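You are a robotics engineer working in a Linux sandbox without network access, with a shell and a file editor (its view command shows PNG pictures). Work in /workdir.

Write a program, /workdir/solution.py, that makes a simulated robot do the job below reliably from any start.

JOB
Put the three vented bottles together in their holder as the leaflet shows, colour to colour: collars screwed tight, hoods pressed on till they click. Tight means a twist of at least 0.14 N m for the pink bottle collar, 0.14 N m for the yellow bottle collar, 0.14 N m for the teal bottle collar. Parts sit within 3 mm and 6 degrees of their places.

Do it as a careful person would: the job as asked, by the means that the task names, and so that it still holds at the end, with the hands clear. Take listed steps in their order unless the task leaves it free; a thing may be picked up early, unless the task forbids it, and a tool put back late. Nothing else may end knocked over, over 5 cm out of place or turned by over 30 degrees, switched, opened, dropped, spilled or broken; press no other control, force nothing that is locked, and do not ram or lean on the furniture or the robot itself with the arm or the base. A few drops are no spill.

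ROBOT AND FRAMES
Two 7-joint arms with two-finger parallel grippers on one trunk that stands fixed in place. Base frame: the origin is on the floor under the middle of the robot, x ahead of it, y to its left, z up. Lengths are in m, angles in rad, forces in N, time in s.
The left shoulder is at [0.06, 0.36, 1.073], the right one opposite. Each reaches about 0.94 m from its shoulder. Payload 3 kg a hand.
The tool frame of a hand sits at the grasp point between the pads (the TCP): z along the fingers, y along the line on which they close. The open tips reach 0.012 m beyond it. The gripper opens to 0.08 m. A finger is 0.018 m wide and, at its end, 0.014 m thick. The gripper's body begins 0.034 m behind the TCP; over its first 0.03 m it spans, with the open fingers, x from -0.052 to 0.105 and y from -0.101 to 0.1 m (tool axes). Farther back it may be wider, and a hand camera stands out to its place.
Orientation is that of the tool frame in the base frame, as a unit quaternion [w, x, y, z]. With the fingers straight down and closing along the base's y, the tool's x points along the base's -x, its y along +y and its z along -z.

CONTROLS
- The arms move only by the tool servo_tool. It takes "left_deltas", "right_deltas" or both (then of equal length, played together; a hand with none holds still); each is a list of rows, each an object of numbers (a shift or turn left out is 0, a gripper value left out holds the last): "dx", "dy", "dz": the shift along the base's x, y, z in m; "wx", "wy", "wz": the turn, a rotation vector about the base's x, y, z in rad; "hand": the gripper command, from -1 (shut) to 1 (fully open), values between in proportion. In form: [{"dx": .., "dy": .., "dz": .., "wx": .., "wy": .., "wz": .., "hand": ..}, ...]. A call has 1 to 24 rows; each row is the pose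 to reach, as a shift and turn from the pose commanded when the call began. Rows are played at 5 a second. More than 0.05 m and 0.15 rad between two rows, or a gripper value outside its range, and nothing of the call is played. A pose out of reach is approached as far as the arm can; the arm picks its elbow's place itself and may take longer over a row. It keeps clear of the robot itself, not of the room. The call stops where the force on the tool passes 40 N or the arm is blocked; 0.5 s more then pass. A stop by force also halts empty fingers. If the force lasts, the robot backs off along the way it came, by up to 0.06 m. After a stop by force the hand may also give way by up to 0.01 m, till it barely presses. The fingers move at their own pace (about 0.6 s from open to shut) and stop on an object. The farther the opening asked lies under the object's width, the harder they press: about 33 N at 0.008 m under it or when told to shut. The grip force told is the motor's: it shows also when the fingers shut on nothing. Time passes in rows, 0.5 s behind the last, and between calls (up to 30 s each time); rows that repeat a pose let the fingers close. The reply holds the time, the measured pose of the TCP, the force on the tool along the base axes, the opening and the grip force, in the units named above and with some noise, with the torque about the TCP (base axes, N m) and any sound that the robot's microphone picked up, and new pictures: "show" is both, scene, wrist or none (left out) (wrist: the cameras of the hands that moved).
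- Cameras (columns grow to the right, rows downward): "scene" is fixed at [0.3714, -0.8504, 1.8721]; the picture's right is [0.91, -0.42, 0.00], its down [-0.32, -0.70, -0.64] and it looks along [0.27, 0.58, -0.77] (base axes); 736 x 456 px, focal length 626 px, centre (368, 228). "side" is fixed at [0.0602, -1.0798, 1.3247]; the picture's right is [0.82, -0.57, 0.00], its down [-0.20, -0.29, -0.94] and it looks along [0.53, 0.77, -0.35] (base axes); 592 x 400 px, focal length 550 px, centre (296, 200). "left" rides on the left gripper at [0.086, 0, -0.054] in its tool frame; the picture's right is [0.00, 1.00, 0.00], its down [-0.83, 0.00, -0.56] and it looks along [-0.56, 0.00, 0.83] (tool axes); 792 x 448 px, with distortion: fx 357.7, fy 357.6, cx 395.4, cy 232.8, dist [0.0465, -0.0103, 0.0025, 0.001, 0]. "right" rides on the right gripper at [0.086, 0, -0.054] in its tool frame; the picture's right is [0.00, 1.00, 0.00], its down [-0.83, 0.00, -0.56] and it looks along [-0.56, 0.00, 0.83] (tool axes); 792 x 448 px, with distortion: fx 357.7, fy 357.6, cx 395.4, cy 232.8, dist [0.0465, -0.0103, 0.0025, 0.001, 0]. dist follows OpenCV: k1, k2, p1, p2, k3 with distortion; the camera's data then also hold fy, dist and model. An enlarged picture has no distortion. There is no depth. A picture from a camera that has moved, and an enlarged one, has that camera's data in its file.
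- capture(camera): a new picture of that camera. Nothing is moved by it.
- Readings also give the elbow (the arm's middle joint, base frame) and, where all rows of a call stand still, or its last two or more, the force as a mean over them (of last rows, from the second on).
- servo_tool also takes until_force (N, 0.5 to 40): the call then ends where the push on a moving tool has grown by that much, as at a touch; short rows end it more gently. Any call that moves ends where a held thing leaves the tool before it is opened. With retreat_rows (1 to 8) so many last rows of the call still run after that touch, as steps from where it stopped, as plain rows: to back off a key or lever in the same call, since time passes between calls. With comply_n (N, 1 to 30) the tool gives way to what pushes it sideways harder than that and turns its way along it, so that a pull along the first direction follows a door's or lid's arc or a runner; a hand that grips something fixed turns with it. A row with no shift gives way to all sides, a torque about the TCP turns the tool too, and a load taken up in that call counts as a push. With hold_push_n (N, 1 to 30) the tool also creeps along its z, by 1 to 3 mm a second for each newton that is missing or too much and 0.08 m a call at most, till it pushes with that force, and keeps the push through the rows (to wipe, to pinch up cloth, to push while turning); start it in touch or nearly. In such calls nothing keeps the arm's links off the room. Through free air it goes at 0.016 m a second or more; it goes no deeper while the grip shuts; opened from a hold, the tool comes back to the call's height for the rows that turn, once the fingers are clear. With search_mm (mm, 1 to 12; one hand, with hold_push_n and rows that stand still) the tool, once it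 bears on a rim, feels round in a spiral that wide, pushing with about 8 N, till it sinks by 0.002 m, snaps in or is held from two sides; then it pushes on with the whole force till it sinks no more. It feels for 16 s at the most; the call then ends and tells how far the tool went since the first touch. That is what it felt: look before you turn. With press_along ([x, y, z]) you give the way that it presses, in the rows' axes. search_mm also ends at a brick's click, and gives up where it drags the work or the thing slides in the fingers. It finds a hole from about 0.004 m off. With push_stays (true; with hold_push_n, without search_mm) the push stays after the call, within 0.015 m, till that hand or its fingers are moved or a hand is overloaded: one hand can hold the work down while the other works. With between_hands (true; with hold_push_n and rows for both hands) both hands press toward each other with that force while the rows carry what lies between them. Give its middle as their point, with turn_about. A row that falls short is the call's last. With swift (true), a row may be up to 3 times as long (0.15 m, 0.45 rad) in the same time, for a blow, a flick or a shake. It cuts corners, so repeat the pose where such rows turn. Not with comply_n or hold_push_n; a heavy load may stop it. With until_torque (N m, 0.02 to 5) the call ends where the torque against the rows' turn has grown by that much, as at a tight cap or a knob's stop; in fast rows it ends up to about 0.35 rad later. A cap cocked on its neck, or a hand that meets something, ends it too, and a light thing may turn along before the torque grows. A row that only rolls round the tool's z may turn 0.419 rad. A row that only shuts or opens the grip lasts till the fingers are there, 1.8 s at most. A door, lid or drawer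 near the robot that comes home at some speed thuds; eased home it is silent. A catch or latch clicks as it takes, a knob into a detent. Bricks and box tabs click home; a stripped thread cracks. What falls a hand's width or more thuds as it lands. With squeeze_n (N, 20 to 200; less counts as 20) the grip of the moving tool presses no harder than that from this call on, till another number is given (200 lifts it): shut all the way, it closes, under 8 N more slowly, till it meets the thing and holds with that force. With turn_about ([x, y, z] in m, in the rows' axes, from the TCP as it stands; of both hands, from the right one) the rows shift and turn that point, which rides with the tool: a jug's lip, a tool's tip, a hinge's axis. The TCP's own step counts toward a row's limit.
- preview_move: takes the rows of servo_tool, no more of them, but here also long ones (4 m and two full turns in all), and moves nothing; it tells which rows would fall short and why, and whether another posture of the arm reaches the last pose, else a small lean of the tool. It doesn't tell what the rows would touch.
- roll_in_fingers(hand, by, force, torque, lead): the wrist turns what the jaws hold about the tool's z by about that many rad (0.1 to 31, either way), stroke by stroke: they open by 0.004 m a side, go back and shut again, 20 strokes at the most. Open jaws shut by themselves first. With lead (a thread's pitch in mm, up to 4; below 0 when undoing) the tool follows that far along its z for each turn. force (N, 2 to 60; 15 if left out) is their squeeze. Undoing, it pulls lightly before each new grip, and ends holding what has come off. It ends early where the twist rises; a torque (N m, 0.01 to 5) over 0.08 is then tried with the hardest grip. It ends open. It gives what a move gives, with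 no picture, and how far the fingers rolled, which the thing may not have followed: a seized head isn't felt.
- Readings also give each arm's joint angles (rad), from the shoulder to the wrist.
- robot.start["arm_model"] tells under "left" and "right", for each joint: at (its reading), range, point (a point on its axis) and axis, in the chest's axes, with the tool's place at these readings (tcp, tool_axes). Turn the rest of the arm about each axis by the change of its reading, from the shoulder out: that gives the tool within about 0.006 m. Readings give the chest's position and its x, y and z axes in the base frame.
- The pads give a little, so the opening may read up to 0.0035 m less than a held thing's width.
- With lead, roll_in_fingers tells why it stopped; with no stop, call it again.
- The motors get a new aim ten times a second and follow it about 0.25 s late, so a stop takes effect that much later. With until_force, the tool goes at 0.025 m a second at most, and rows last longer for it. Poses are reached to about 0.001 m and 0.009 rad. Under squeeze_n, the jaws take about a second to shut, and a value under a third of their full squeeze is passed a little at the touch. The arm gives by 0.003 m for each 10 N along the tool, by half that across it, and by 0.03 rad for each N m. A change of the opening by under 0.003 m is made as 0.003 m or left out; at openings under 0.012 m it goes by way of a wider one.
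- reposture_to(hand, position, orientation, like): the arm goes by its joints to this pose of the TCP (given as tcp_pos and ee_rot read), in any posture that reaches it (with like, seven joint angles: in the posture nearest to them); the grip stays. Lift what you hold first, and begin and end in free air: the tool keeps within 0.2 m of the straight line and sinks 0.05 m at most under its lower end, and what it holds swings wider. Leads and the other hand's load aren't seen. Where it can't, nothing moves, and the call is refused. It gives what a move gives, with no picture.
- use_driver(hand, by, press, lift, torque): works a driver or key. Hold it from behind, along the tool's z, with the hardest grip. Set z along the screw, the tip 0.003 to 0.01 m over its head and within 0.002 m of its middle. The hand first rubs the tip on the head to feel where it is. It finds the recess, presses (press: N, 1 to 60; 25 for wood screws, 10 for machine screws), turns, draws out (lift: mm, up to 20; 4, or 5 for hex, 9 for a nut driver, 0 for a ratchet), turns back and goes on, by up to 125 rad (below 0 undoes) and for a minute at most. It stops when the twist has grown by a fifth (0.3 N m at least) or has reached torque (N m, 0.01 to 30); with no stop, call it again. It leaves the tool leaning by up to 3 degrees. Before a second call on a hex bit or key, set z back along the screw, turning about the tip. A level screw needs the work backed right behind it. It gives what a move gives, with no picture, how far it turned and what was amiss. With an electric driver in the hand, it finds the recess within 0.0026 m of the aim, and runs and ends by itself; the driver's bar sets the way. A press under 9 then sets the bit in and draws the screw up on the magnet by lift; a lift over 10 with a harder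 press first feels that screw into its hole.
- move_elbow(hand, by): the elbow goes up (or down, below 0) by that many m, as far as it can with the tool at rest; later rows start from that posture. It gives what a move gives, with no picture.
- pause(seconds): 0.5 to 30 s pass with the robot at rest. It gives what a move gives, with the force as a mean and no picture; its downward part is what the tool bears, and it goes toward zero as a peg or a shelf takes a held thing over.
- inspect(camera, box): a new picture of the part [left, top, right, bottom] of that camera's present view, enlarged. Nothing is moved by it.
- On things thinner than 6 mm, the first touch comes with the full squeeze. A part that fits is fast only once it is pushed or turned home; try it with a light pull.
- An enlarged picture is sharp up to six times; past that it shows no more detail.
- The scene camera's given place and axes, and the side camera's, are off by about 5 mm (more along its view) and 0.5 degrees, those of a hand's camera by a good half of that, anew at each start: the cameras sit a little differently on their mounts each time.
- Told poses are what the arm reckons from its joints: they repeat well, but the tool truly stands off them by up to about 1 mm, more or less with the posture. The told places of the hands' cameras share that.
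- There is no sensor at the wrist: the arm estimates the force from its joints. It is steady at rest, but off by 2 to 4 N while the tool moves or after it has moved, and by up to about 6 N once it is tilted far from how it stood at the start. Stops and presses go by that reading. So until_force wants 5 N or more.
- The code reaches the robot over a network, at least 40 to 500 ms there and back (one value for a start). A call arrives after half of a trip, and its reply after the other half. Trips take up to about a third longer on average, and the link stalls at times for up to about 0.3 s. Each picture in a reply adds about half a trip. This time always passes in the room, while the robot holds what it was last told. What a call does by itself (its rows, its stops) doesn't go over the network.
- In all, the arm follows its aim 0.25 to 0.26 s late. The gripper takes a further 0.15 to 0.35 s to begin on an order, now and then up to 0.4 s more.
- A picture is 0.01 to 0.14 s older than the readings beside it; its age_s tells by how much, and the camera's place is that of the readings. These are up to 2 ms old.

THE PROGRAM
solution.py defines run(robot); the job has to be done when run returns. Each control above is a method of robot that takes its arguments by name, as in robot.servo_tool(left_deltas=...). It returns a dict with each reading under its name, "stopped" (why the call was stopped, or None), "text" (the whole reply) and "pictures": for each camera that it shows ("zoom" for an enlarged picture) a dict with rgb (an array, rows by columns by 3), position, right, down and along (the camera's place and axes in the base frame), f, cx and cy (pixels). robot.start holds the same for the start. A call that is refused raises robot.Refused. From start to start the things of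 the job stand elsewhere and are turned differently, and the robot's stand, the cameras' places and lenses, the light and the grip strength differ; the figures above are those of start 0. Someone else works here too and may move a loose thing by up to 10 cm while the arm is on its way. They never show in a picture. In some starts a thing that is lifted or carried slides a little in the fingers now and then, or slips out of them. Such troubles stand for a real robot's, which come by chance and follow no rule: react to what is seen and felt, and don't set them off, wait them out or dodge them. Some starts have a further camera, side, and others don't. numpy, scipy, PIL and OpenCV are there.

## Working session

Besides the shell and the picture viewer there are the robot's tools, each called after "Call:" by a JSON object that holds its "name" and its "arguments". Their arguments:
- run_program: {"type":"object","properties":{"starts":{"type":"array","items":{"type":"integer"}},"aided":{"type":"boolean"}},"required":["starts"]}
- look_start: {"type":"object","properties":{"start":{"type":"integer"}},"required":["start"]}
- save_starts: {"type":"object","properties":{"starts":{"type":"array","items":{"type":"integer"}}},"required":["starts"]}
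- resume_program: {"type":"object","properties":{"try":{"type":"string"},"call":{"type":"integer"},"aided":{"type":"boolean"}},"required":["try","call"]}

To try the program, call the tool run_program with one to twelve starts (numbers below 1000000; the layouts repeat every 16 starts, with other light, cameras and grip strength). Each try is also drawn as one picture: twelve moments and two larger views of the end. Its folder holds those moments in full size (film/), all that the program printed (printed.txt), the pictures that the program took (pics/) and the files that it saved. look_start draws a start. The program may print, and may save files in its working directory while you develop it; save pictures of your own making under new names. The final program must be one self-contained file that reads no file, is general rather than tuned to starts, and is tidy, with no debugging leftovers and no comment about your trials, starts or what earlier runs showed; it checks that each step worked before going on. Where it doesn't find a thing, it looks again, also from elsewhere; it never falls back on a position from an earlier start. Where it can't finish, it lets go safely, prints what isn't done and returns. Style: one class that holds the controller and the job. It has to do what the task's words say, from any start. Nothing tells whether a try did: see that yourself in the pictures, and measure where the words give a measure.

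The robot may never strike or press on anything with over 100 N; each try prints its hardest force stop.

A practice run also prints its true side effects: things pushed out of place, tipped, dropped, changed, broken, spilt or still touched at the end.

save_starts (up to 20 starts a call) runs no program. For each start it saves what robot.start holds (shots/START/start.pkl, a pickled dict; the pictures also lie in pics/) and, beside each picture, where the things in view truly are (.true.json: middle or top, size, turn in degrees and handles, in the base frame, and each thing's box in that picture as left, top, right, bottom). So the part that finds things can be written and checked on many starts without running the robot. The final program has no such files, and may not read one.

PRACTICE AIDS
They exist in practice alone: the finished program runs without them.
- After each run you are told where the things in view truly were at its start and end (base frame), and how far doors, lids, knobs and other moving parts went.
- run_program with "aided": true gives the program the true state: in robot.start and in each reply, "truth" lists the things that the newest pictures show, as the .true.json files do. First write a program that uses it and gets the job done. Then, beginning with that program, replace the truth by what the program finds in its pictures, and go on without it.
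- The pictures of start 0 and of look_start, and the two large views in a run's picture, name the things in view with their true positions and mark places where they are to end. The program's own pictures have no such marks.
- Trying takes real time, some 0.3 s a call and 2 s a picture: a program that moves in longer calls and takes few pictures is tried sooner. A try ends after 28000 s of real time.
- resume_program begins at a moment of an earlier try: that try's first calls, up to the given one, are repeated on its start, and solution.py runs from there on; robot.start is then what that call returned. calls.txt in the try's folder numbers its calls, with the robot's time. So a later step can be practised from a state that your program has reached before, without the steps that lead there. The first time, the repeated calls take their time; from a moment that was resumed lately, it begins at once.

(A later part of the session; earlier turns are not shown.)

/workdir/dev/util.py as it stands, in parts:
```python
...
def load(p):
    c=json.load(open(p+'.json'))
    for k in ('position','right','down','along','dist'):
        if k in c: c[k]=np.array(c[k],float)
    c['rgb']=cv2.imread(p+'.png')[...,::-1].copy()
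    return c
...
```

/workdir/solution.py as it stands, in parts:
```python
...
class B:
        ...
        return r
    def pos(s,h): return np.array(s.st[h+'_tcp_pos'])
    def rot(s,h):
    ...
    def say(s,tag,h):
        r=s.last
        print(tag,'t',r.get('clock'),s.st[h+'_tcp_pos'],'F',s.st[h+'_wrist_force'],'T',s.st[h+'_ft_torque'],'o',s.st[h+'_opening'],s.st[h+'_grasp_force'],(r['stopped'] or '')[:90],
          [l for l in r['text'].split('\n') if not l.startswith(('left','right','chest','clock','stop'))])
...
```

View /tmp/m0.png

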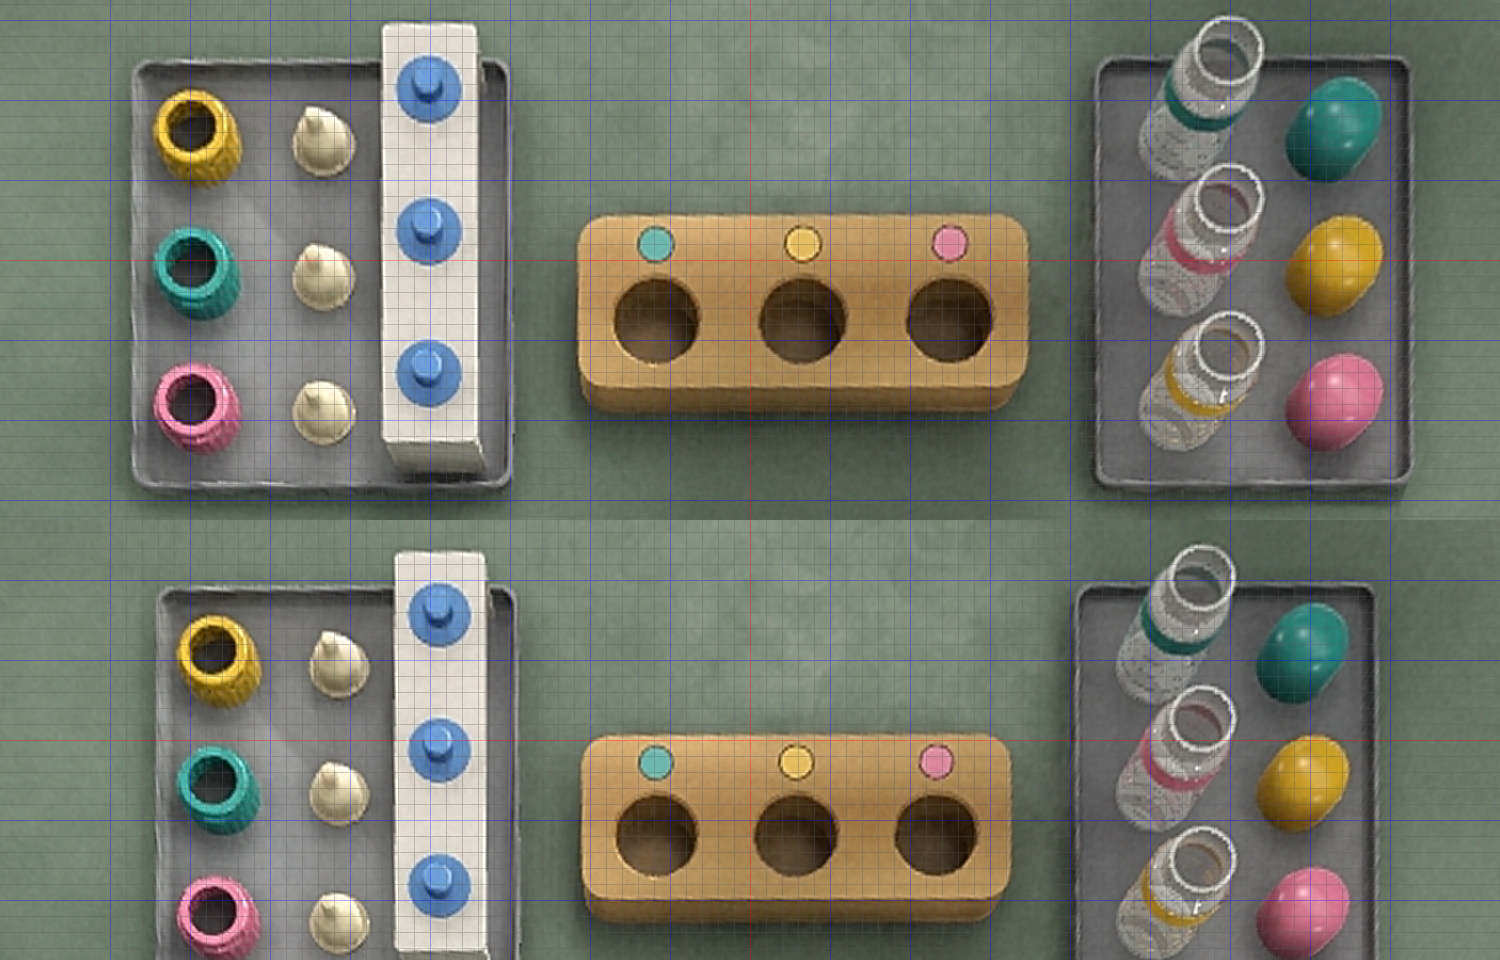

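```bash
cd /workdir; df -h . | tail -1; cat > dev/head.py <<'E'
"""Assemble three vented bottles in their holder, in the order of the leaflet."""
from itertools import permutations
from types import SimpleNamespace as Record

import cv2
import numpy as np
from scipy.optimize import least_squares
from scipy.spatial.transform import Rotation

HANDS = ("left", "right")
SIDE = {"left": 1.0, "right": -1.0}
COLOURS = ("pink", "yellow", "teal")
STEPS = ("bottle", "vent", "teat", "collar", "hood")
UP = np.array([0.0, 0.0, 1.0])

# The arm: shoulder to wrist at full stretch, and the wrist's offsets from the TCP.
ARM_LENGTH, WRIST_BACK, WRIST_ASIDE = 0.719, 0.207, 0.088
# Turn of the hand from the line shoulder-TCP that the last joint allows with a margin.
YAW_RANGE = {"left": (-3.3, 1.6), "right": (-1.6, 3.3)}
TILTS = np.radians([0, 5, 10, 15, 20, 25, 30, -10, -20, -30])

# Furniture of the job; heights count from the table top.
HOLDER_SIZE, HOLDER_TOP = (0.105, 0.275), 0.036
WELL_PITCH, WELL_BACK, DOT_FRONT = 0.09, 0.011, 0.033
TRAY_SIZES, TRAY_FLOOR, TRAY_RIM = ((0.268, 0.238), (0.268, 0.198)), 0.004, 0.014
RACK_SIZE, RACK_TOP = (0.25, 0.056), 0.057
TRAVEL = 0.195

# Each part is round; its origin is the middle of the face that it rests on.
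# seat: height of the origin in the holder; bulk: stacked (radius, top) cylinders;
# tip: height of the finger tips in a grasp; gap: jaw opening to approach with;
# held: openings that mean it is in the jaws; hang: how far it reaches below its origin.
PARTS = {
    "bottle": Record(seat=0.008, bulk=((0.026, 0.074), (0.02, 0.086)), tip=0.050,
                     gap=0.068, held=(0.046, 0.054), squeeze=30, hang=0.0),
    "vent": Record(seat=0.094, bulk=((0.019, 0.003), (0.009, 0.0135)), tip=0.005,
                   gap=0.034, held=(0.014, 0.021), squeeze=25, hang=0.048),
    "teat": Record(seat=0.096, bulk=((0.0195, 0.003), (0.015, 0.018), (0.006, 0.034)), tip=0.023,
                   gap=0.028, held=(0.003, 0.013), squeeze=20, hang=0.0),
    "collar": Record(seat=0.089, bulk=((0.0255, 0.022),), tip=0.004,
                     gap=0.062, held=(0.046, 0.054), squeeze=30, hang=0.0),
    "hood": Record(seat=0.1025, bulk=((0.025, 0.036),), tip=0.006,
                   gap=0.063, held=(0.044, 0.053), squeeze=20, hang=0.0),
}
COLLAR_TRAVEL = 0.004


class Setback(Exception):
    """A step did not work out as expected; the job looks again and retries."""


class BottleJob:
    """The robot's controller and the job."""

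    def __init__(self, robot):
        self.robot = robot
        self.readings = dict(robot.start)
        self.aim = {hand: self.pose(hand) for hand in HANDS}
        self.shoulder = {hand: np.array(robot.start["arm_model"][hand]["point"][0])
                         + robot.start["chest position"] for hand in HANDS}
        self.table = 0.74
        self.holder = None
        self.fixtures = []
        self.parts = []

E
cat > dev/motion.py <<'E'
    # ------------------------------------------------------------------ motion

    @staticmethod
    def attitude(yaw, tilt=0.0):
        """Tool axes for level jaws: fingers down, leaning forward by tilt, turned by yaw."""
        c, s, ct, st = np.cos(yaw), np.sin(yaw), np.cos(tilt), np.sin(tilt)
        return np.array([[-c * ct, -s, c * st], [-s * ct, c, s * st], [-st, 0.0, -ct]])

    def pose(self, hand):
        w, x, y, z = self.readings[hand + "_ee_rot"]
        return (np.array(self.readings[hand + "_tcp_pos"]),
                Rotation.from_quat([x, y, z, w]).as_matrix())

    def bearing(self, hand, point):
        return np.arctan2(point[1] - self.shoulder[hand][1], point[0] - self.shoulder[hand][0])

    def angles(self, hand):
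        """Yaw (within the last joint's range) and tilt of the commanded pose."""
        point, axes = self.aim[hand]
        middle = self.bearing(hand, point) + np.mean(YAW_RANGE[hand])
        yaw = np.arctan2(-axes[0, 1], axes[1, 1])
        return (middle + (yaw - middle + np.pi) % (2 * np.pi) - np.pi,
                np.arctan2(-axes[2, 0], -axes[2, 2]))

    def opening(self, hand):
        return self.readings[hand + "_opening"]

    def servo(self, hand, poses, gap=None, **options):
        """Play one call through the given poses and keep track of the commanded pose."""
        point, axes = self.aim[hand]
        rows = []
        for p, r in poses:
            delta = np.r_[p - point, Rotation.from_matrix(r @ axes.T).as_rotvec()]
            rows.append(dict(zip(("dx", "dy", "dz", "wx", "wy", "wz"), delta.tolist())))
            if gap is not None:
                rows[-1]["hand"] = gap / 0.04 - 1
        reply = self.robot.servo_tool(**{hand + "_deltas": rows}, **options)
        self.readings.update(reply)
        measured, asked = self.pose(hand), poses[-1]
        miss = measured[0] - asked[0]
        twist = Rotation.from_matrix(measured[1] @ asked[1].T).as_rotvec()
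        if reply["stopped"] or "hold_push_n" in options or np.linalg.norm(miss) > 0.004:
            self.aim[hand] = measured
        else:
            self.aim[hand] = (asked[0] + 0.3 * miss,
                              Rotation.from_rotvec(0.3 * twist).as_matrix() @ asked[1])
        return reply

    def move(self, hand, *goals, gap=None, step=0.04, turn=0.13, **options):
        """Go in straight lines through goals (point, yaw, tilt); stop where a call stops."""
        here = np.r_[self.aim[hand][0], self.angles(hand)]
        poses = []
        for point, yaw, tilt in goals:
            there = np.r_[point, yaw, tilt]
            count = int(max(np.linalg.norm((there - here)[:3]) / step,
                            np.linalg.norm((there - here)[3:]) / turn)) + 1
            poses += [(s[:3], self.attitude(*s[3:])) for s in np.linspace(here, there, count + 1)[1:]]
            here = there
        for first in range(0, len(poses), 22):
            reply = self.servo(hand, poses[first:first + 22], gap, **options)
            if reply["stopped"]:
                break
        return reply

    def travel(self, hand, point, yaw, tilt, gap=None):
        """Rise to the travel height, cross over and come down to the pose."""
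        start, (yaw0, tilt0) = self.aim[hand][0], self.angles(hand)
        height = self.table + TRAVEL
        goals = []
        if np.linalg.norm((point - start)[:2]) > 0.02 or abs(yaw - yaw0) + abs(tilt - tilt0) > 0.1:
            if start[2] < height - 0.01:
                goals.append((np.r_[start[:2], height], yaw0, tilt0))
            if point[2] < height - 0.01:
                goals.append((np.r_[point[:2], height], yaw, tilt))
        reply = self.move(hand, *goals, (point, yaw, tilt), gap=gap)
        if reply["stopped"]:
            raise Setback(reply["stopped"])

    def rise(self, hand, by):
        return self.move(hand, (self.aim[hand][0] + by * UP, *self.angles(hand)), step=0.03)

    def jaws(self, hand, gap, **options):
        return self.servo(hand, [self.aim[hand]], gap, **options)

    def park(self, hand):
        """Take the hand out of the other's way."""
        point = np.r_[self.shoulder[hand][:2] + [0.36, 0.08 * SIDE[hand]], self.table + 0.3]
        if np.linalg.norm(self.aim[hand][0] - point) > 0.03:
            self.travel(hand, point, 0.0, 0.0)

    def take_turn(self, hand):
        self.park(HANDS[1 - HANDS.index(hand)])

E
cat > dev/plan.py <<'E'
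    # ---------------------------------------------------------------- planning

    def on_holder(self, back, left, height):
        """A point given in the holder's own axes."""
        x, y, yaw = self.holder
        c, s = np.cos(yaw), np.sin(yaw)
        return np.array([x + c * back - s * left, y + s * back + c * left, self.table + height])

    def seat(self, kind, well):
        return self.on_holder(WELL_BACK, WELL_PITCH * (1 - COLOURS.index(well)), PARTS[kind].seat)

    def obstacles(self, skip):
        """Everything on the table as upright rounded boxes: x, y, yaw, half sizes, radius, top."""
        rows = [(*self.holder, HOLDER_SIZE[0] / 2, HOLDER_SIZE[1] / 2, 0, self.table + HOLDER_TOP),
                (*self.holder[:2], 0, 2, 2, 0, self.table)] + self.fixtures
        for part in self.parts:
            if not any(part is other for other in skip):
                rows += [(*part.at[:2], 0, 0, 0, radius, part.at[2] + top)
                         for radius, top in PARTS[part.kind].bulk]
        return np.array(rows)

    @staticmethod
    def hand_hull(gap):
        """Points on the underside of fingers, body and camera, in tool axes."""
        points = [(x, side * (gap / 2 + y), z) for side in (-1, 1) for x in (-0.009, 0, 0.009)
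                  for z, thick in ((0.012, 0.014), (0.0, 0.015), (-0.012, 0.018), (-0.024, 0.024))
                  for y in (0, thick / 2, thick)]
        points += [(x, y, -0.034) for x in np.linspace(-0.03, 0.03, 7) for y in np.linspace(-0.1, 0.1, 21)]
        points += [(x, y, -0.036) for x in (-0.052, -0.04, 0.065, 0.075, 0.085, 0.095, 0.105)
                   for y in np.linspace(-0.025, 0.025, 6)]
        return np.array(points)

    def clearance(self, points, boxes):
        """Least distance of each set of points to the boxes, for a way down from above."""
        middle = points.reshape(-1, 3).mean(axis=0)
        near = np.hypot(*(boxes[:, :2] - middle[:2]).T) - np.hypot(*boxes[:, 3:5].T) < 0.17
        x, y, yaw, half_x, half_y, radius, top = boxes[near & (boxes[:, 6] > points[..., 2].min() - 0.02)
                                                       | (boxes[:, 3] > 1)].T
        dx, dy = points[..., 0, None] - x, points[..., 1, None] - y
        aside = np.hypot(np.maximum(np.abs(dx * np.cos(yaw) + dy * np.sin(yaw)) - half_x, 0),
                         np.maximum(np.abs(dy * np.cos(yaw) - dx * np.sin(yaw)) - half_y, 0)) - radius
        above = points[..., 2, None] - top
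        return np.where(aside > 0, np.maximum(aside, above), above).min(axis=(-1, -2))

    def slack(self, hand, point, axes):
        """How far the arm is from full stretch in this pose."""
        lever = self.shoulder[hand] - point + WRIST_BACK * axes[:, 2]
        along = lever @ axes[:, 2]
        return ARM_LENGTH - np.hypot(np.linalg.norm(lever - along * axes[:, 2]) - WRIST_ASIDE, along)

    def grasp_point(self, origin, tip, yaw, tilt):
        """The TCP that puts the pads on a standing part's axis, their lowest corner at tip."""
        height = tip + 0.006 * np.cos(tilt) + 0.009 * abs(np.sin(tilt))
        return origin + height * UP - 0.006 * self.attitude(yaw, tilt)[:, 2]

    def yaw_costs(self, hand, origin, tip, gap, tilt, boxes):
        """The hand's possible yaws round a part, each with a cost for stretch and tightness."""
        yaws = self.bearing(hand, origin) + np.arange(YAW_RANGE[hand][0], YAW_RANGE[hand][1] + 0.01, 0.1)
        poses = [(self.grasp_point(origin, tip, yaw, tilt), self.attitude(yaw, tilt)) for yaw in yaws]
        slack = np.array([self.slack(hand, *pose) for pose in poses])
        costs = np.full(len(yaws), np.inf)
        usable = np.flatnonzero(slack > 0.005)
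        if len(usable):
            hull = self.hand_hull(gap)
            room = self.clearance(np.array([poses[i][0] + hull @ poses[i][1].T for i in usable]), boxes)
            costs[usable] = np.where(room > 0.001, (np.maximum(0.03 - slack[usable], 0) / 0.018) ** 2
                                     + (np.maximum(0.008 - room, 0) / 0.004) ** 2, np.inf)
        return yaws, costs

    def stances(self, hand, part, origin, skip=()):
        """For each tilt, the cost and yaw of the best way to hold the part at origin."""
        shape, boxes, best = PARTS[part.kind], self.obstacles([part, *skip]), []
        for tilt in TILTS:
            yaws, costs = self.yaw_costs(hand, origin, shape.tip, shape.gap, tilt, boxes)
            costs = costs + 0.25 * np.abs(yaws)
            best.append((costs.min(), yaws[costs.argmin()]))
        return np.array(best)

    @staticmethod
    def best_carry(pick, put):
        """The cheapest carry, from the stances of each hand at both ends."""
        plans = [Record(cost=pick[hand][i, 0] + put[hand][i, 0] + (tilt / 0.26) ** 2, hand=hand,
                        tilt=tilt, pick_yaw=pick[hand][i, 1], put_yaw=put[hand][i, 1])
                 for hand in HANDS for i, tilt in enumerate(TILTS)]
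        return min(plans, key=lambda plan: plan.cost)

    def stack(self, well):
        return [part for part in self.parts if part.well == well]

    def plan(self, kind):
        """The next carry of this step: straight to a well, or first to where both hands reach."""
        loose = [part for part in self.parts if part.kind == kind and part.well is None]
        wells = [well for well in COLOURS if not any(part.kind == kind for part in self.stack(well))]
        picks = [{hand: self.stances(hand, part, part.at) for hand in HANDS} for part in loose]
        puts = {well: {hand: self.stances(hand, loose[0], self.seat(kind, well), self.stack(well))
                       for hand in HANDS} for well in wells}
        spot = self.relay_spot(kind)
        relay = {hand: self.stances(hand, loose[0], spot) for hand in HANDS} if spot is not None else None
        plans = {}
        for i, part in enumerate(loose):
            for well in wells:
                if part.colour not in (None, well):
                    continue
                plan = self.best_carry(picks[i], puts[well])
                plan.well, plan.goal = well, self.seat(kind, well)
                if relay and np.linalg.norm(spot - part.at) > 0.02:
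                    first = self.best_carry(picks[i], relay)
                    first.cost += self.best_carry(relay, puts[well]).cost + 3.0
                    first.well, first.goal = None, spot
                    plan = min(plan, first, key=lambda option: option.cost)
                plan.part, plan.cost = part, min(plan.cost, 1e3)
                plans[i, well] = plan
        count = min(len(loose), len(wells))
        matchings = [[plans.get(pair) for pair in zip(order, chosen)]
                     for order in permutations(range(len(loose)), count)
                     for chosen in permutations(wells, count)]
        matching = min((m for m in matchings if all(m)), key=lambda m: sum(plan.cost for plan in m))
        plan = min(matching, key=lambda option: option.cost)
        if plan.cost >= 1e3:
            raise Setback(f"no hand can carry a {kind}")
        return plan

    def relay_spot(self, kind):
        """A free place on the table in front of the holder, where both hands reach."""
        if kind == "vent":
            return None
        boxes = self.obstacles([])
        spots = [self.on_holder(-0.125, left, 0.0) for left in np.linspace(-0.08, 0.08, 9)]
        spots = [spot for spot in spots if self.clearance(spot[None, None] + 0.005 * UP,
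                                                          boxes[boxes[:, 3] < 1].tolist() and boxes)[0] > 0.004]
        return min(spots, key=lambda spot: abs(spot[1]), default=None)

    def plan_strokes(self, collar):
        """Hand, tilt and range of yaw for the longest easy strokes round a collar."""
        boxes, best = self.obstacles(self.stack(collar.well)), None
        origin = np.r_[collar.at[:2], self.table + PARTS["collar"].seat]
        for hand in HANDS:
            for tilt in np.radians([0, 3, 6, 9, 12, 16, 20]):
                yaws, costs = self.yaw_costs(hand, origin, 0.003, 0.062, tilt, boxes)
                for low in range(len(yaws)):
                    for high in range(low + 6, min(low + 27, len(yaws))):
                        cost = (costs[low:high + 1].max() + 8 * tilt + 3.0 / (yaws[high] - yaws[low])
                                + 0.2 * abs(yaws[high] + yaws[low]))
                        if np.isfinite(cost) and (best is None or cost < best.cost):
                            best = Record(cost=cost, hand=hand, tilt=tilt, start=yaws[high], end=yaws[low])
        if best is None:
            raise Setback(f"no hand can turn the {collar.colour} collar")
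        return best

E
cat > dev/skills.py <<'E'
    # ------------------------------------------------------------------ skills

    def holds(self, hand, part):
        low, high = PARTS[part.kind].held
        return low < self.opening(hand) < high

    def view_from(self, hand, point, yaw, tilt, back, gap=None):
        """Stand back from a TCP position along the fingers and take a picture."""
        self.travel(hand, point - back * self.attitude(yaw, tilt)[:, 2], yaw, tilt, gap)
        return self.picture(hand)

    def pick(self, plan):
        hand, part, yaw, tilt = plan.hand, plan.part, plan.pick_yaw, plan.tilt
        shape, planned = PARTS[part.kind], part.at.copy()
        view = self.view_from(hand, self.grasp_point(part.at, shape.tip, yaw, tilt), yaw, tilt, 0.075, shape.gap)
        if not self.spot(view, part) or np.linalg.norm(part.at - planned) > 0.008:
            raise Setback(f"the {part.kind} is not where it was")
        point = self.grasp_point(part.at, shape.tip, yaw, tilt)
        self.move(hand, (np.r_[point[:2], self.aim[hand][0][2]], yaw, tilt), (point + 0.035 * UP, yaw, tilt))
        if self.move(hand, (point, yaw, tilt), step=0.005, until_force=6)["stopped"]:
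            raise Setback(f"the fingers met something at the {part.kind}")
        self.jaws(hand, 0.0, squeeze_n=shape.squeeze)
        if not self.holds(hand, part):
            raise Setback(f"missed the {part.kind}")
        tcp, axes = self.pose(hand)
        plan.offset = axes.T @ (part.at - tcp) * [1, 0, 1]
        plan.axis = axes.T @ UP

    def put(self, plan):
        hand, part, yaw, tilt = plan.hand, plan.part, plan.put_yaw, plan.tilt
        shape = PARTS[part.kind]
        axes = self.attitude(yaw, tilt)
        point = plan.goal - axes @ plan.offset
        view = self.view_from(hand, point, yaw, tilt, (self.table + TRAVEL - point[2]) / np.cos(tilt))
        if not self.holds(hand, part):
            raise Setback(f"lost the {part.kind}")
        self.spot_held(view, plan)
        goal = self.spot_seat(view, plan) if plan.well else plan.goal
        point = goal - axes @ plan.offset
        entry = {"bottle": 0.036, "vent": 0.056, "teat": 0.022, "collar": 0.048, "hood": 0.036}[part.kind]
        self.move(hand, (np.r_[point[:2], self.aim[hand][0][2]], yaw, tilt), (point + entry * UP, yaw, tilt))
        reply = self.move(hand, (point - 0.004 * UP, yaw, tilt), step=0.005, until_force=5)
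        short = self.pose(hand)[0][2] - point[2]
        self.note("put", short=short, reply=reply)
        if not self.holds(hand, part) or short > 0.003:
            raise Setback(f"the {part.kind} did not go down")
        part.at, part.well = goal, plan.well
        if plan.well and part.kind == "hood":
            self.press(hand)
        self.jaws(hand, shape.gap)
        if part.kind != "collar" or not plan.well:
            self.spot(self.view_from(hand, self.aim[hand][0] + 0.06 * UP, yaw, tilt, 0.01), part)

    def press(self, hand):
        for push in (16, 22, 28):
            reply = self.servo(hand, [self.aim[hand]] * 8, hold_push_n=push, press_along=[0, 0, -1])
            self.note("press", push=push, reply=reply)
            if "snap" in reply["text"]:
                return
        raise Setback("no click")

    def screw(self, collar):
        plan = self.plan_strokes(collar)
        hand, tilt = plan.hand, plan.tilt
        self.note("strokes", plan=plan)
        self.take_turn(hand)

        def around(yaw):
            return self.grasp_point(np.r_[collar.at[:2], self.table + PARTS["collar"].seat], 0.003, yaw, tilt), yaw, tilt

        middle = np.clip(0.0, plan.end, plan.start)
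        self.spot(self.view_from(hand, *around(middle), 0.06, 0.062), collar)
        self.travel(hand, around(plan.start)[0] + 0.04 * UP, plan.start, tilt)
        self.move(hand, around(plan.start), step=0.005, until_force=6)
        turned = 0.0
        for _ in range(14):
            self.jaws(hand, 0.0, squeeze_n=200)
            push = dict(hold_push_n=8 if turned < 5 else 18, press_along=[0, 0, -1])
            self.note("push", reply=self.servo(hand, [self.aim[hand]] * 5, **push))
            yaws = np.linspace(plan.start, plan.end, int((plan.start - plan.end) / 0.14) + 2)[1:]
            shift = self.aim[hand][0] - around(plan.start)[0]
            reply = self.servo(hand, [(around(yaw)[0] + shift, self.attitude(yaw, tilt)) for yaw in yaws],
                               until_torque=0.26, **push)
            turned += plan.start - self.angles(hand)[0]
            self.note("stroke", turned=turned, reply=reply)
            self.jaws(hand, 0.062)
            self.picture(hand)
            if reply["stopped"] and turned > 6:
                break
            self.move(hand, *[around(yaw) for yaw in np.linspace(self.angles(hand)[0], plan.start, 8)], turn=0.14)
        collar.at = collar.at - COLLAR_TRAVEL * UP
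        self.spot(self.view_from(hand, self.aim[hand][0] + 0.06 * UP, *self.angles(hand), 0.01), collar)

    def run(self):
        self.survey()
        setbacks = 0
        for kind in STEPS:
            while setbacks < 4 and any(part.kind == kind and part.well is None for part in self.parts):
                try:
                    plan = self.plan(kind)
                    self.note("plan", plan=plan)
                    self.take_turn(plan.hand)
                    self.pick(plan)
                    self.put(plan)
                    if kind == "collar" and plan.well:
                        self.screw(plan.part)
                except Setback as trouble:
                    print("SETBACK", trouble)
                    setbacks += 1
                    self.recover(plan)
        for hand in HANDS:
            self.park(hand)

E
cat > dev/aid.py <<'E'

import pickle
class Logged(BottleJob):
    log=None
    def note(self,tag,**k):
        out=[]
        for n,v in k.items():
            if n=='reply':
                h=self.lasthand; out.append(f"F{v[h+'_wrist_force']} Tz{v[h+'_ft_torque'][2]} p{v[h+'_tcp_pos']} o{v[h+'_opening']} {(v['stopped'] or '')[:75]}")
            elif isinstance(v,Record):
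                out.append(' '.join(f"{a}={np.round(b,3) if isinstance(b,(float,np.ndarray)) else b}" for a,b in vars(v).items() if a!='part')+(f" {v.part.colour} {v.part.kind} {v.part.at.round(3)}" if hasattr(v,'part') else ''))
            else: out.append(f"{n}={np.round(v,4) if isinstance(v,(float,np.ndarray)) else v}")
        print(f"[{self.readings['clock']:.0f}]",tag,*out)
    def servo(self,hand,poses,gap=None,**o):
        self.lasthand=hand; t=self.readings['clock']
        r=super().servo(hand,poses,gap,**o)
        self.moves=getattr(self,'moves',[]); self.moves.append((hand,poses[-1][0].copy(),poses[-1][1].copy(),self.pose(hand),self.slack(hand,*poses[-1]),r['stopped'],list(o),r[hand+'_wrist_force'],r[hand+'_joint angles'],len(poses),r['clock']-t))
        ex=[l for l in r['text'].split('\n') if not l.startswith(('left','right','chest','clock','stop'))]
        if ex or (r['stopped'] and 'asked' not in r['stopped']): print(f"[{r['clock']:.0f}] !!",hand,r[hand+'_tcp_pos'],r[hand+'_opening'],ex,(r['stopped'] or '')[:100])
        return r
    def keep(self,hand,reply):
        if self.log is None: self.log=[]
        import traceback
        p=dict(reply['pictures'][hand]); p['rgb']=cv2.imencode('.jpg',p['rgb'][...,::-1],[cv2.IMWRITE_JPEG_QUALITY,97,cv2.IMWRITE_JPEG_SAMPLING_FACTOR,cv2.IMWRITE_JPEG_SAMPLING_FACTOR_444])[1]
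        self.log.append(dict(hand=hand,pic=p,pose=self.pose(hand) if hand in HANDS else None,opening=self.opening(hand) if hand in HANDS else None,truth=reply.get('truth'),clock=self.readings['clock'],stack=[f.name for f in traceback.extract_stack()[-7:-2]]))
    def dump(self):
        pickle.dump(dict(log=self.log,moves=getattr(self,'moves',[])),open('log.pkl','wb'))

NAMES={'bottle':'vented','vent':'vent tube','teat':'teat','collar':'collar','hood':'hood'}
LIFT={'bottle':0.043,'vent':-0.017,'teat':0.017,'collar':0.0108,'hood':0.018}
class Aided(Logged):
    def picture(self,hand):
        r=self.robot.capture(camera=hand); self.keep(hand,r); self.truth=r['truth']; return r['truth']
    def true(self,T,kind,colour):
        return [(np.array(t['centre'])-LIFT[kind]*UP,t) for t in T if NAMES[kind] in t['name'] and (colour is None or colour in t['name'])]
    def survey(self):
        T=self.robot.start['truth']
        t=[t for t in T if 'holder' in t['name']][0]; self.holder=np.r_[t['centre'][:2],np.radians(t['yaw']+90)]
        for kind in STEPS:
            for at,t in self.true(T,kind,None):
                c=t['name'].split()[0]
                self.parts.append(Record(kind=kind,colour=c if c in COLOURS else None,at=at,well=None,yaw=t['yaw']))
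        def mid(k): return np.mean([p.at for p in self.parts if p.kind==k],0)[:2]
        yv=np.radians([p.yaw for p in self.parts if p.kind=='vent'][0]+90); yb=np.radians([p.yaw for p in self.parts if p.kind=='bottle'][0]+90)
        self.fixtures.append((*mid('vent'),yv,RACK_SIZE[0]/2,RACK_SIZE[1]/2,0,self.table+RACK_TOP))
        for c,y,(a,b) in ((mid('teat'),yv,TRAY_SIZES[0]),((mid('bottle')+mid('hood'))/2,yb,TRAY_SIZES[1])):
            u=np.array([np.cos(y),np.sin(y)]); v=np.array([-u[1],u[0]])
            for s in (-1,1):
                self.fixtures+= [(*(c+s*(a/2-.003)*u),y,0,b/2,.003,self.table+TRAY_RIM),(*(c+s*(b/2-.003)*v),y,a/2,0,.003,self.table+TRAY_RIM)]
        for hand in HANDS:
            for x,y in ((0.5,0.25),(0.55,0.1)):
                self.take_turn(hand); self.travel(hand,np.array([x,y*SIDE[hand],1.08]),0.0,-0.15); self.picture(hand)
            target=self.on_holder(-DOT_FRONT,0,HOLDER_TOP); b=self.bearing(hand,target)
            for yaw,tilt,d in ((0,0,0.25),(0,0,0.15),(-1.1,0,0.19),(1.1,0,0.19),(0,-0.45,0.19),(0,0.35,0.22)):
                if abs(yaw)>0: yaw+=b*0.7
                R=self.attitude(yaw,tilt); p=target-R@(np.array([.086,0,-.054])+d*np.array([-.5,0,.866]))
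                p[2]=max(p[2],self.table+0.13)
                while self.slack(hand,p,R)<0.02: p[:2]-=0.005*np.array([np.cos(b),np.sin(b)])
                self.travel(hand,p,yaw,tilt); self.picture(hand)
    def spot(self,T,part):
        c=self.true(T,part.kind,part.colour)
        if not c: return False
        at,t=min(c,key=lambda x:np.linalg.norm(x[0]-part.at))
        if np.linalg.norm(at-part.at)>0.002 or t['tilt']>1: print('   moved',part.kind,part.colour,(at-part.at).round(4),t['tilt'])
        part.at=at; return t['tilt']<10
    def spot_held(self,T,plan):
        tcp,axes=self.pose(plan.hand)
        at,t=min(self.true(T,plan.part.kind,plan.part.colour),key=lambda x:np.linalg.norm(x[0]-tcp))
        off=axes.T@(at-tcp)
        if np.linalg.norm(off-plan.offset)>0.0018 or t['tilt']>1: print('   SLID',(off-plan.offset).round(4),t['tilt'],self.opening(plan.hand))
        plan.offset=off*[1,0,1]
    def spot_seat(self,T,plan):
        t=[t for t in T if 'holder' in t['name']][0]; h=np.r_[t['centre'][:2],np.radians(t['yaw']+90)]
        if np.linalg.norm((h-self.holder)[:2])>0.0015: print('   holder moved',(h-self.holder).round(4))
        self.holder=h
        g=self.seat(plan.part.kind,plan.well)
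        st=self.stack(plan.well)
        if st:
            b=[p for p in st if p.kind=='bottle'][0]; self.spot(T,b); g[:2]=b.at[:2]
        return g
    def recover(self,plan):
        h=plan.hand; self.picture(h)
        print('   at setback',self.readings[h+'_tcp_pos'],self.opening(h),[(t['centre'],t['tilt']) for a,t in self.true(self.truth,plan.part.kind,plan.part.colour)])
        self.jaws(h,PARTS[plan.part.kind].gap); self.rise(h,max(0.01,1.0-self.aim[h][0][2])); self.picture(h)
        r=self.robot.capture(camera='scene'); self.keep('scene',r)
        T=r['truth']; print('   now',[(t['centre'],t['tilt']) for a,t in self.true(T,plan.part.kind,plan.part.colour)])
        others=[p for p in self.parts if p.kind==plan.part.kind and p is not plan.part]
        c=[(a,t) for a,t in self.true(T+self.truth,plan.part.kind,plan.part.colour) if all(np.linalg.norm(a-p.at)>0.01 for p in others)]
        if c and c[0][1]['tilt']<10: plan.part.at=c[0][0]
        else: raise SystemExit
def run(robot):
    job=Aided(robot)
    try: job.run()
    except SystemExit: print('gave up')
    finally: job.dump()
E
cat dev/head.py dev/motion.py dev/plan.py dev/skills.py dev/aid.py > solution.py
cat > /tmp/t.py <<'E'
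import sys,pickle,json,glob,time; sys.path.insert(0,'.')
from solution import *
class Fake: pass
for s in (0,1,8,10,5):
    r=Fake(); r.start=pickle.load(open(f'shots/{s}/start.pkl','rb')); r.start['truth']=json.load(open(f'shots/{s}/pics/000_scene.true.json'))['things']
    j=Aided(r); j.travel=lambda *a,**k:None; j.picture=lambda h:None; j.survey(); out=[]; t=time.time()
    for kind in STEPS:
        while any(p.kind==kind and p.well is None for p in j.parts):
            p=j.plan(kind); out.append(f"{kind[:3]}>{(p.well or '-')[0]} {p.hand[0]} {np.degrees(p.tilt):.0f} ({p.pick_yaw:.1f},{p.put_yaw:.1f}) c{p.cost:.1f}")
            p.part.at=p.goal; p.part.well=p.well
            if kind=='collar' and p.well:
                q=j.plan_strokes(p.part); out.append(f"[{q.hand[0]} {np.degrees(q.tilt):.0f} {q.start:.1f}..{q.end:.1f} c{q.cost:.1f}]")
    print(s,round(time.time()-t,1),'; '.join(out))
E
python3 /tmp/t.py
```

```text
/dev/vda        252G  1.5G   80G   2% /
0 8.0 bot>p l 0 (-0.0,-0.0) c0.0; bot>y l 5 (0.0,-0.1) c0.3; bot>t l 20 (-0.0,-0.0) c2.1; ven>t r 5 (0.0,0.0) c0.7; ven>p l 15 (-0.5,-0.0) c1.8; ven>y r 15 (0.0,0.4) c1.9; tea>t r 5 (0.0,0.0) c0.2; tea>y r 15 (0.0,0.4) c1.3; tea>- r 0 (0.0,0.0) c3.0; tea>p l 0 (-0.0,-0.0) c0.0; col>t r 5 (-1.2,0.0) c0.5; [r 0 1.4..-1.2 c2.5]; col>y r 15 (1.0,0.7) c4.1; [l 0 1.2..-1.4 c2.7]; col>p r 30 (-0.8,0.8) c8.0; [l 0 1.3..-1.3 c1.2]; hoo>y l 5 (-0.8,-0.0) c0.4; hoo>p l 0 (0.7,-0.0) c0.6; hoo>t l 15 (-0.7,-0.4) c1.8
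1 8.8 bot>p l 0 (-0.0,-0.0) c0.0; bot>y l 0 (-0.0,-0.0) c0.0; bot>t l 10 (-0.0,0.1) c0.5; ven>p l 0 (0.0,-0.0) c0.6; ven>t r 15 (0.0,0.2) c1.6; ven>y l 15 (-0.5,-0.0) c2.3; tea>t r 15 (0.0,0.1) c1.1; tea>p l 10 (-0.6,-0.0) c1.1; tea>- r 0 (0.0,-0.0) c3.0; tea>y l 0 (-0.0,-0.0) c0.0; col>t r 15 (-1.2,0.2) c1.4; [l 6 0.4..-1.1 c3.7]; col>y r 25 (1.0,0.8) c5.9; [l 0 1.3..-1.3 c1.2]; col>- r 5 (0.9,-0.0) c8.4; col>p l 0 (-0.0,-0.0) c1.0; [l 0 1.3..-1.3 c1.2]; hoo>y l 0 (-0.8,-0.0) c0.2; hoo>p l 5 (-0.7,-0.0) c0.5; hoo>t l 10 (0.7,-0.0) c0.8
8 8.3 bot>y l 0 (0.0,0.0) c0.0; bot>t l 0 (0.0,-0.0) c0.0; bot>p l 0 (0.0,0.0) c0.0; ven>p l 0 (0.0,0.0) c0.6; ven>y l 5 (0.0,0.0) c0.7; ven>t r 10 (-0.0,0.2) c1.1; tea>p l 0 (-0.0,0.0) c0.0; tea>t r 10 (-0.0,0.2) c0.6; tea>y l 15 (-0.1,0.0) c2.4; col>t r 10 (1.2,0.2) c0.9; [l 0 1.2..-1.4 c1.2]; col>y l 15 (-1.0,0.0) c4.2; [l 0 1.3..-1.3 c1.2]; col>- r -10 (-0.9,0.0) c8.2; col>p l 0 (0.0,0.0) c1.0; [l 0 1.3..-1.3 c1.2]; hoo>y l 0 (0.8,0.0) c0.2; hoo>t l 0 (0.7,-0.0) c0.4; hoo>p l 0 (-0.7,0.0) c0.5
10 7.6 bot>p l 5 (0.7,0.0) c0.3; bot>y l 15 (0.0,0.0) c1.4; bot>t r 15 (0.7,0.0) c1.8; ven>t r 0 (-0.0,0.0) c0.6; ven>y r 10 (0.0,0.0) c1.0; ven>p r 20 (-0.0,0.3) c2.5; tea>t r 0 (0.0,0.0) c0.0; tea>y r 10 (0.0,0.0) c0.5; tea>p r 20 (0.2,0.3) c2.0; col>t r 0 (-1.2,0.0) c0.3; [r 0 1.3..-1.3 c1.2]; col>y r 10 (0.9,0.0) c3.2; [r 6 1.1..-0.7 c3.6]; col>p r 25 (-0.9,0.0) c5.4; [l 0 1.2..-1.4 c1.8]; hoo>p l 5 (-0.8,0.0) c0.5; hoo>y l 15 (0.8,-0.2) c1.3; hoo>- l 0 (-0.8,0.0) c4.0; hoo>t r 0 (0.0,0.0) c0.3
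5 9.0 bot>t l 0 (0.0,0.0) c0.0; bot>p l 0 (0.0,-0.0) c0.0; bot>y l 0 (-0.0,-0.0) c0.0; ven>y r 0 (0.0,-0.0) c0.6; ven>p l 0 (-0.0,-0.0) c0.6; ven>t r 0 (0.0,0.0) c0.6; tea>p l 0 (-0.0,-0.0) c0.0; tea>y r 0 (0.0,-0.0) c0.0; tea>t r 0 (-0.0,0.0) c0.0; col>t r 0 (-1.1,0.0) c0.3; [r 0 1.5..-1.1 c1.3]; col>p r 0 (0.9,-0.0) c3.1; [l 0 1.2..-1.4 c1.2]; col>y r 0 (-0.9,-0.0) c3.2; [l 0 1.1..-1.5 c1.3]; hoo>y l 0 (-0.8,-0.0) c0.2; hoo>p l 0 (0.7,-0.0) c0.5; hoo>t l 0 (0.7,0.0) c0.5
```

Call:
{"name": "run_program", "arguments": {"starts": [1], "aided": true}}

```text
start 1: the program ran to its end; ended at 706 s after 390 calls; force stops 0; side effects: none; picture: runs/009_start1/film.png
truly, at the start (base frame, m): bamboo bottle holder middle [0.782, 0.113, 0.758], turned -90.0 degrees; pink vented bottle middle [0.752, 0.353, 0.787], turned -90.0 degrees; blue vent tube middle [0.667, -0.112, 0.78], turned -90.0 degrees; latex teat middle [0.667, -0.187, 0.761], turned -90.0 degrees; yellow vented bottle middle [0.837, 0.353, 0.787], turned -90.0 degrees; blue vent tube middle [0.752, -0.112, 0.78], turned -90.0 degrees; latex teat middle [0.752, -0.187, 0.761], turned -90.0 degrees; teal vented bottle middle [0.667, 0.353, 0.787], turned -90.0 degrees; blue vent tube middle [0.837, -0.112, 0.78], turned -90.0 degrees; latex teat middle [0.837, -0.187, 0.761], turned -90.0 degrees; pink bottle collar middle [0.837, -0.265, 0.755], turned -135.0 degrees; pink bottle hood middle [0.837, 0.446, 0.762], turned -135.0 degrees; yellow bottle collar middle [0.667, -0.265, 0.755], turned -135.0 degrees; yellow bottle hood middle [0.752, 0.446, 0.762], turned -135.0 degrees; teal bottle collar middle [0.752, -0.265, 0.755], turned -135.0 degrees; teal bottle hood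 middle [0.667, 0.446, 0.762], turned -135.0 degrees
truly, at the end (base frame, m): bamboo bottle holder middle [0.782, 0.113, 0.758], turned -90.0 degrees; pink vented bottle middle [0.794, 0.203, 0.791], turned -90.0 degrees; blue vent tube middle [0.794, 0.203, 0.816], turned -87.0 degrees; latex teat middle [0.794, 0.023, 0.853], turned -100.0 degrees; yellow vented bottle middle [0.794, 0.113, 0.791], turned -107.0 degrees; blue vent tube middle [0.794, 0.114, 0.816], turned -88.0 degrees; latex teat middle [0.794, 0.203, 0.853], turned -90.0 degrees; teal vented bottle middle [0.794, 0.023, 0.791], turned -107.0 degrees; blue vent tube middle [0.794, 0.023, 0.816], turned -96.0 degrees; latex teat middle [0.794, 0.114, 0.853], turned -111.0 degrees; pink bottle collar middle [0.794, 0.203, 0.836], turned -11.0 degrees; pink bottle hood middle [0.794, 0.203, 0.859], turned -98.0 degrees; yellow bottle collar middle [0.794, 0.113, 0.836], turned 62.0 degrees; yellow bottle hood middle [0.794, 0.113, 0.86], turned -92.0 degrees; teal bottle collar middle [0.794, 0.023, 0.836], turned 99.0 degrees; teal bottle hood middle [0.794, 0.023, 0.859], turned 178.0 degrees
 force on the tool changed by as much as 
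[565] strokes cost=1.158 hand=left tilt=0.0 start=1.289 end=-1.311
[575] push F[0.1, -1.3, 7.3] Tz0.19 p[0.7932, 0.204, 0.8442] o0.0499 
[579] stroke turned=2.5932 F[0.4, -1.0, 7.1] Tz0.05 p[0.7933, 0.2031, 0.8428] o0.0499 
[590] push F[-1.0, 2.8, 8.4] Tz0.03 p[0.7933, 0.2048, 0.8404] o0.0493 
[595] stroke turned=5.192 F[1.7, -4.2, 8.5] Tz-0.03 p[0.7937, 0.2023, 0.8395] o0.0493 
[605] push F[-1.6, 0.6, 17.1] Tz0.11 p[0.7938, 0.2058, 0.8387] o0.0496 
[609] stroke turned=7.798 F[0.4, -4.8, 17.9] Tz0.03 p[0.7931, 0.2016, 0.8375] o0.0496 
[619] push F[-1.1, 0.2, 18.5] Tz0.05 p[0.7938, 0.2091, 0.8346] o0.0499 
[624] stroke turned=9.6673 F[1.9, 0.0, 3.3] Tz0.03 p[0.7947, 0.2025, 0.835] o0.0499 stopped in row 15 (left hand): the torque grew by the amount asked; the com
[627] plan cost=0.205 hand=left tilt=0.0 pick_yaw=-0.776 put_yaw=-0.025 well=yellow goal=[0.793 0.113 0.842] yellow hood [0.752 0.446 0.744]
[643] put short=0.0018 F[1.9, 0.4, 2.2] Tz0.14 p[0.7943, 0.1133, 0.8603] o0.0499 stopped in row 8 (left hand): the force on the tool changed by as much as w
[645] press push=16 F[0.3, 1.9, 15.9] Tz0.14 p[0.7953, 0.1124, 0.8598] o0.0499 
[648] !! left [0.7961, 0.1126, 0.8566] 0.0504 ['heard: snap'] 
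[648] press push=22 F[-1.3, 2.2, 21.3] Tz0.18 p[0.7961, 0.1126, 0.8566] o0.0504 
[651] plan cost=0.533 hand=left tilt=0.087 pick_yaw=-0.69 put_yaw=-0.011 well=pink goal=[0.793 0.203 0.842] pink hood [0.837 0.446 0.744]
[668] put short=0.0002 F[0.8, 1.3, 2.3] Tz0.08 p[0.7926, 0.2023, 0.8612] o0.0496 stopped in row 9 (left hand): the force on the tool changed by as much as w
[671] press push=16 F[-1.0, 1.9, 16.9] Tz0.09 p[0.7937, 0.2019, 0.8606] o0.0496 
[673] !! left [0.7944, 0.2014, 0.8567] 0.0496 ['heard: snap'] 
[673] press push=22 F[-1.1, 2.5, 19.6] Tz0.19 p[0.7944, 0.2014, 0.8567] o0.0496 
   moved hood pink [ 0.001   0.001  -0.0015] 0
[676] plan cost=0.838 hand=left tilt=0.175 pick_yaw=0.741 put_yaw=-0.031 well=teal goal=[0.793 0.023 0.842] teal hood [0.667 0.446 0.744]
[692] put short=-0.0006 F[0.6, 0.6, 2.7] Tz0.19 p[0.7941, 0.023, 0.8616] o0.049 stopped in row 9 (left hand): the force on the tool changed by as much as w
[695] press push=16 F[-1.2, 1.9, 15.8] Tz0.1 p[0.7947, 0.0224, 0.8611] o0.049 
[697] press push=22 F[-2.5, 2.0, 21.1] Tz0.08 p[0.7949, 0.0222, 0.8602] o0.0489 
[699] !! left [0.7955, 0.0221, 0.8569] 0.049 ['heard: snap'] 
[699] press push=28 F[-6.3, 3.0, 27.3] Tz0.23 p[0.7955, 0.0221, 0.8569] o0.049
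```

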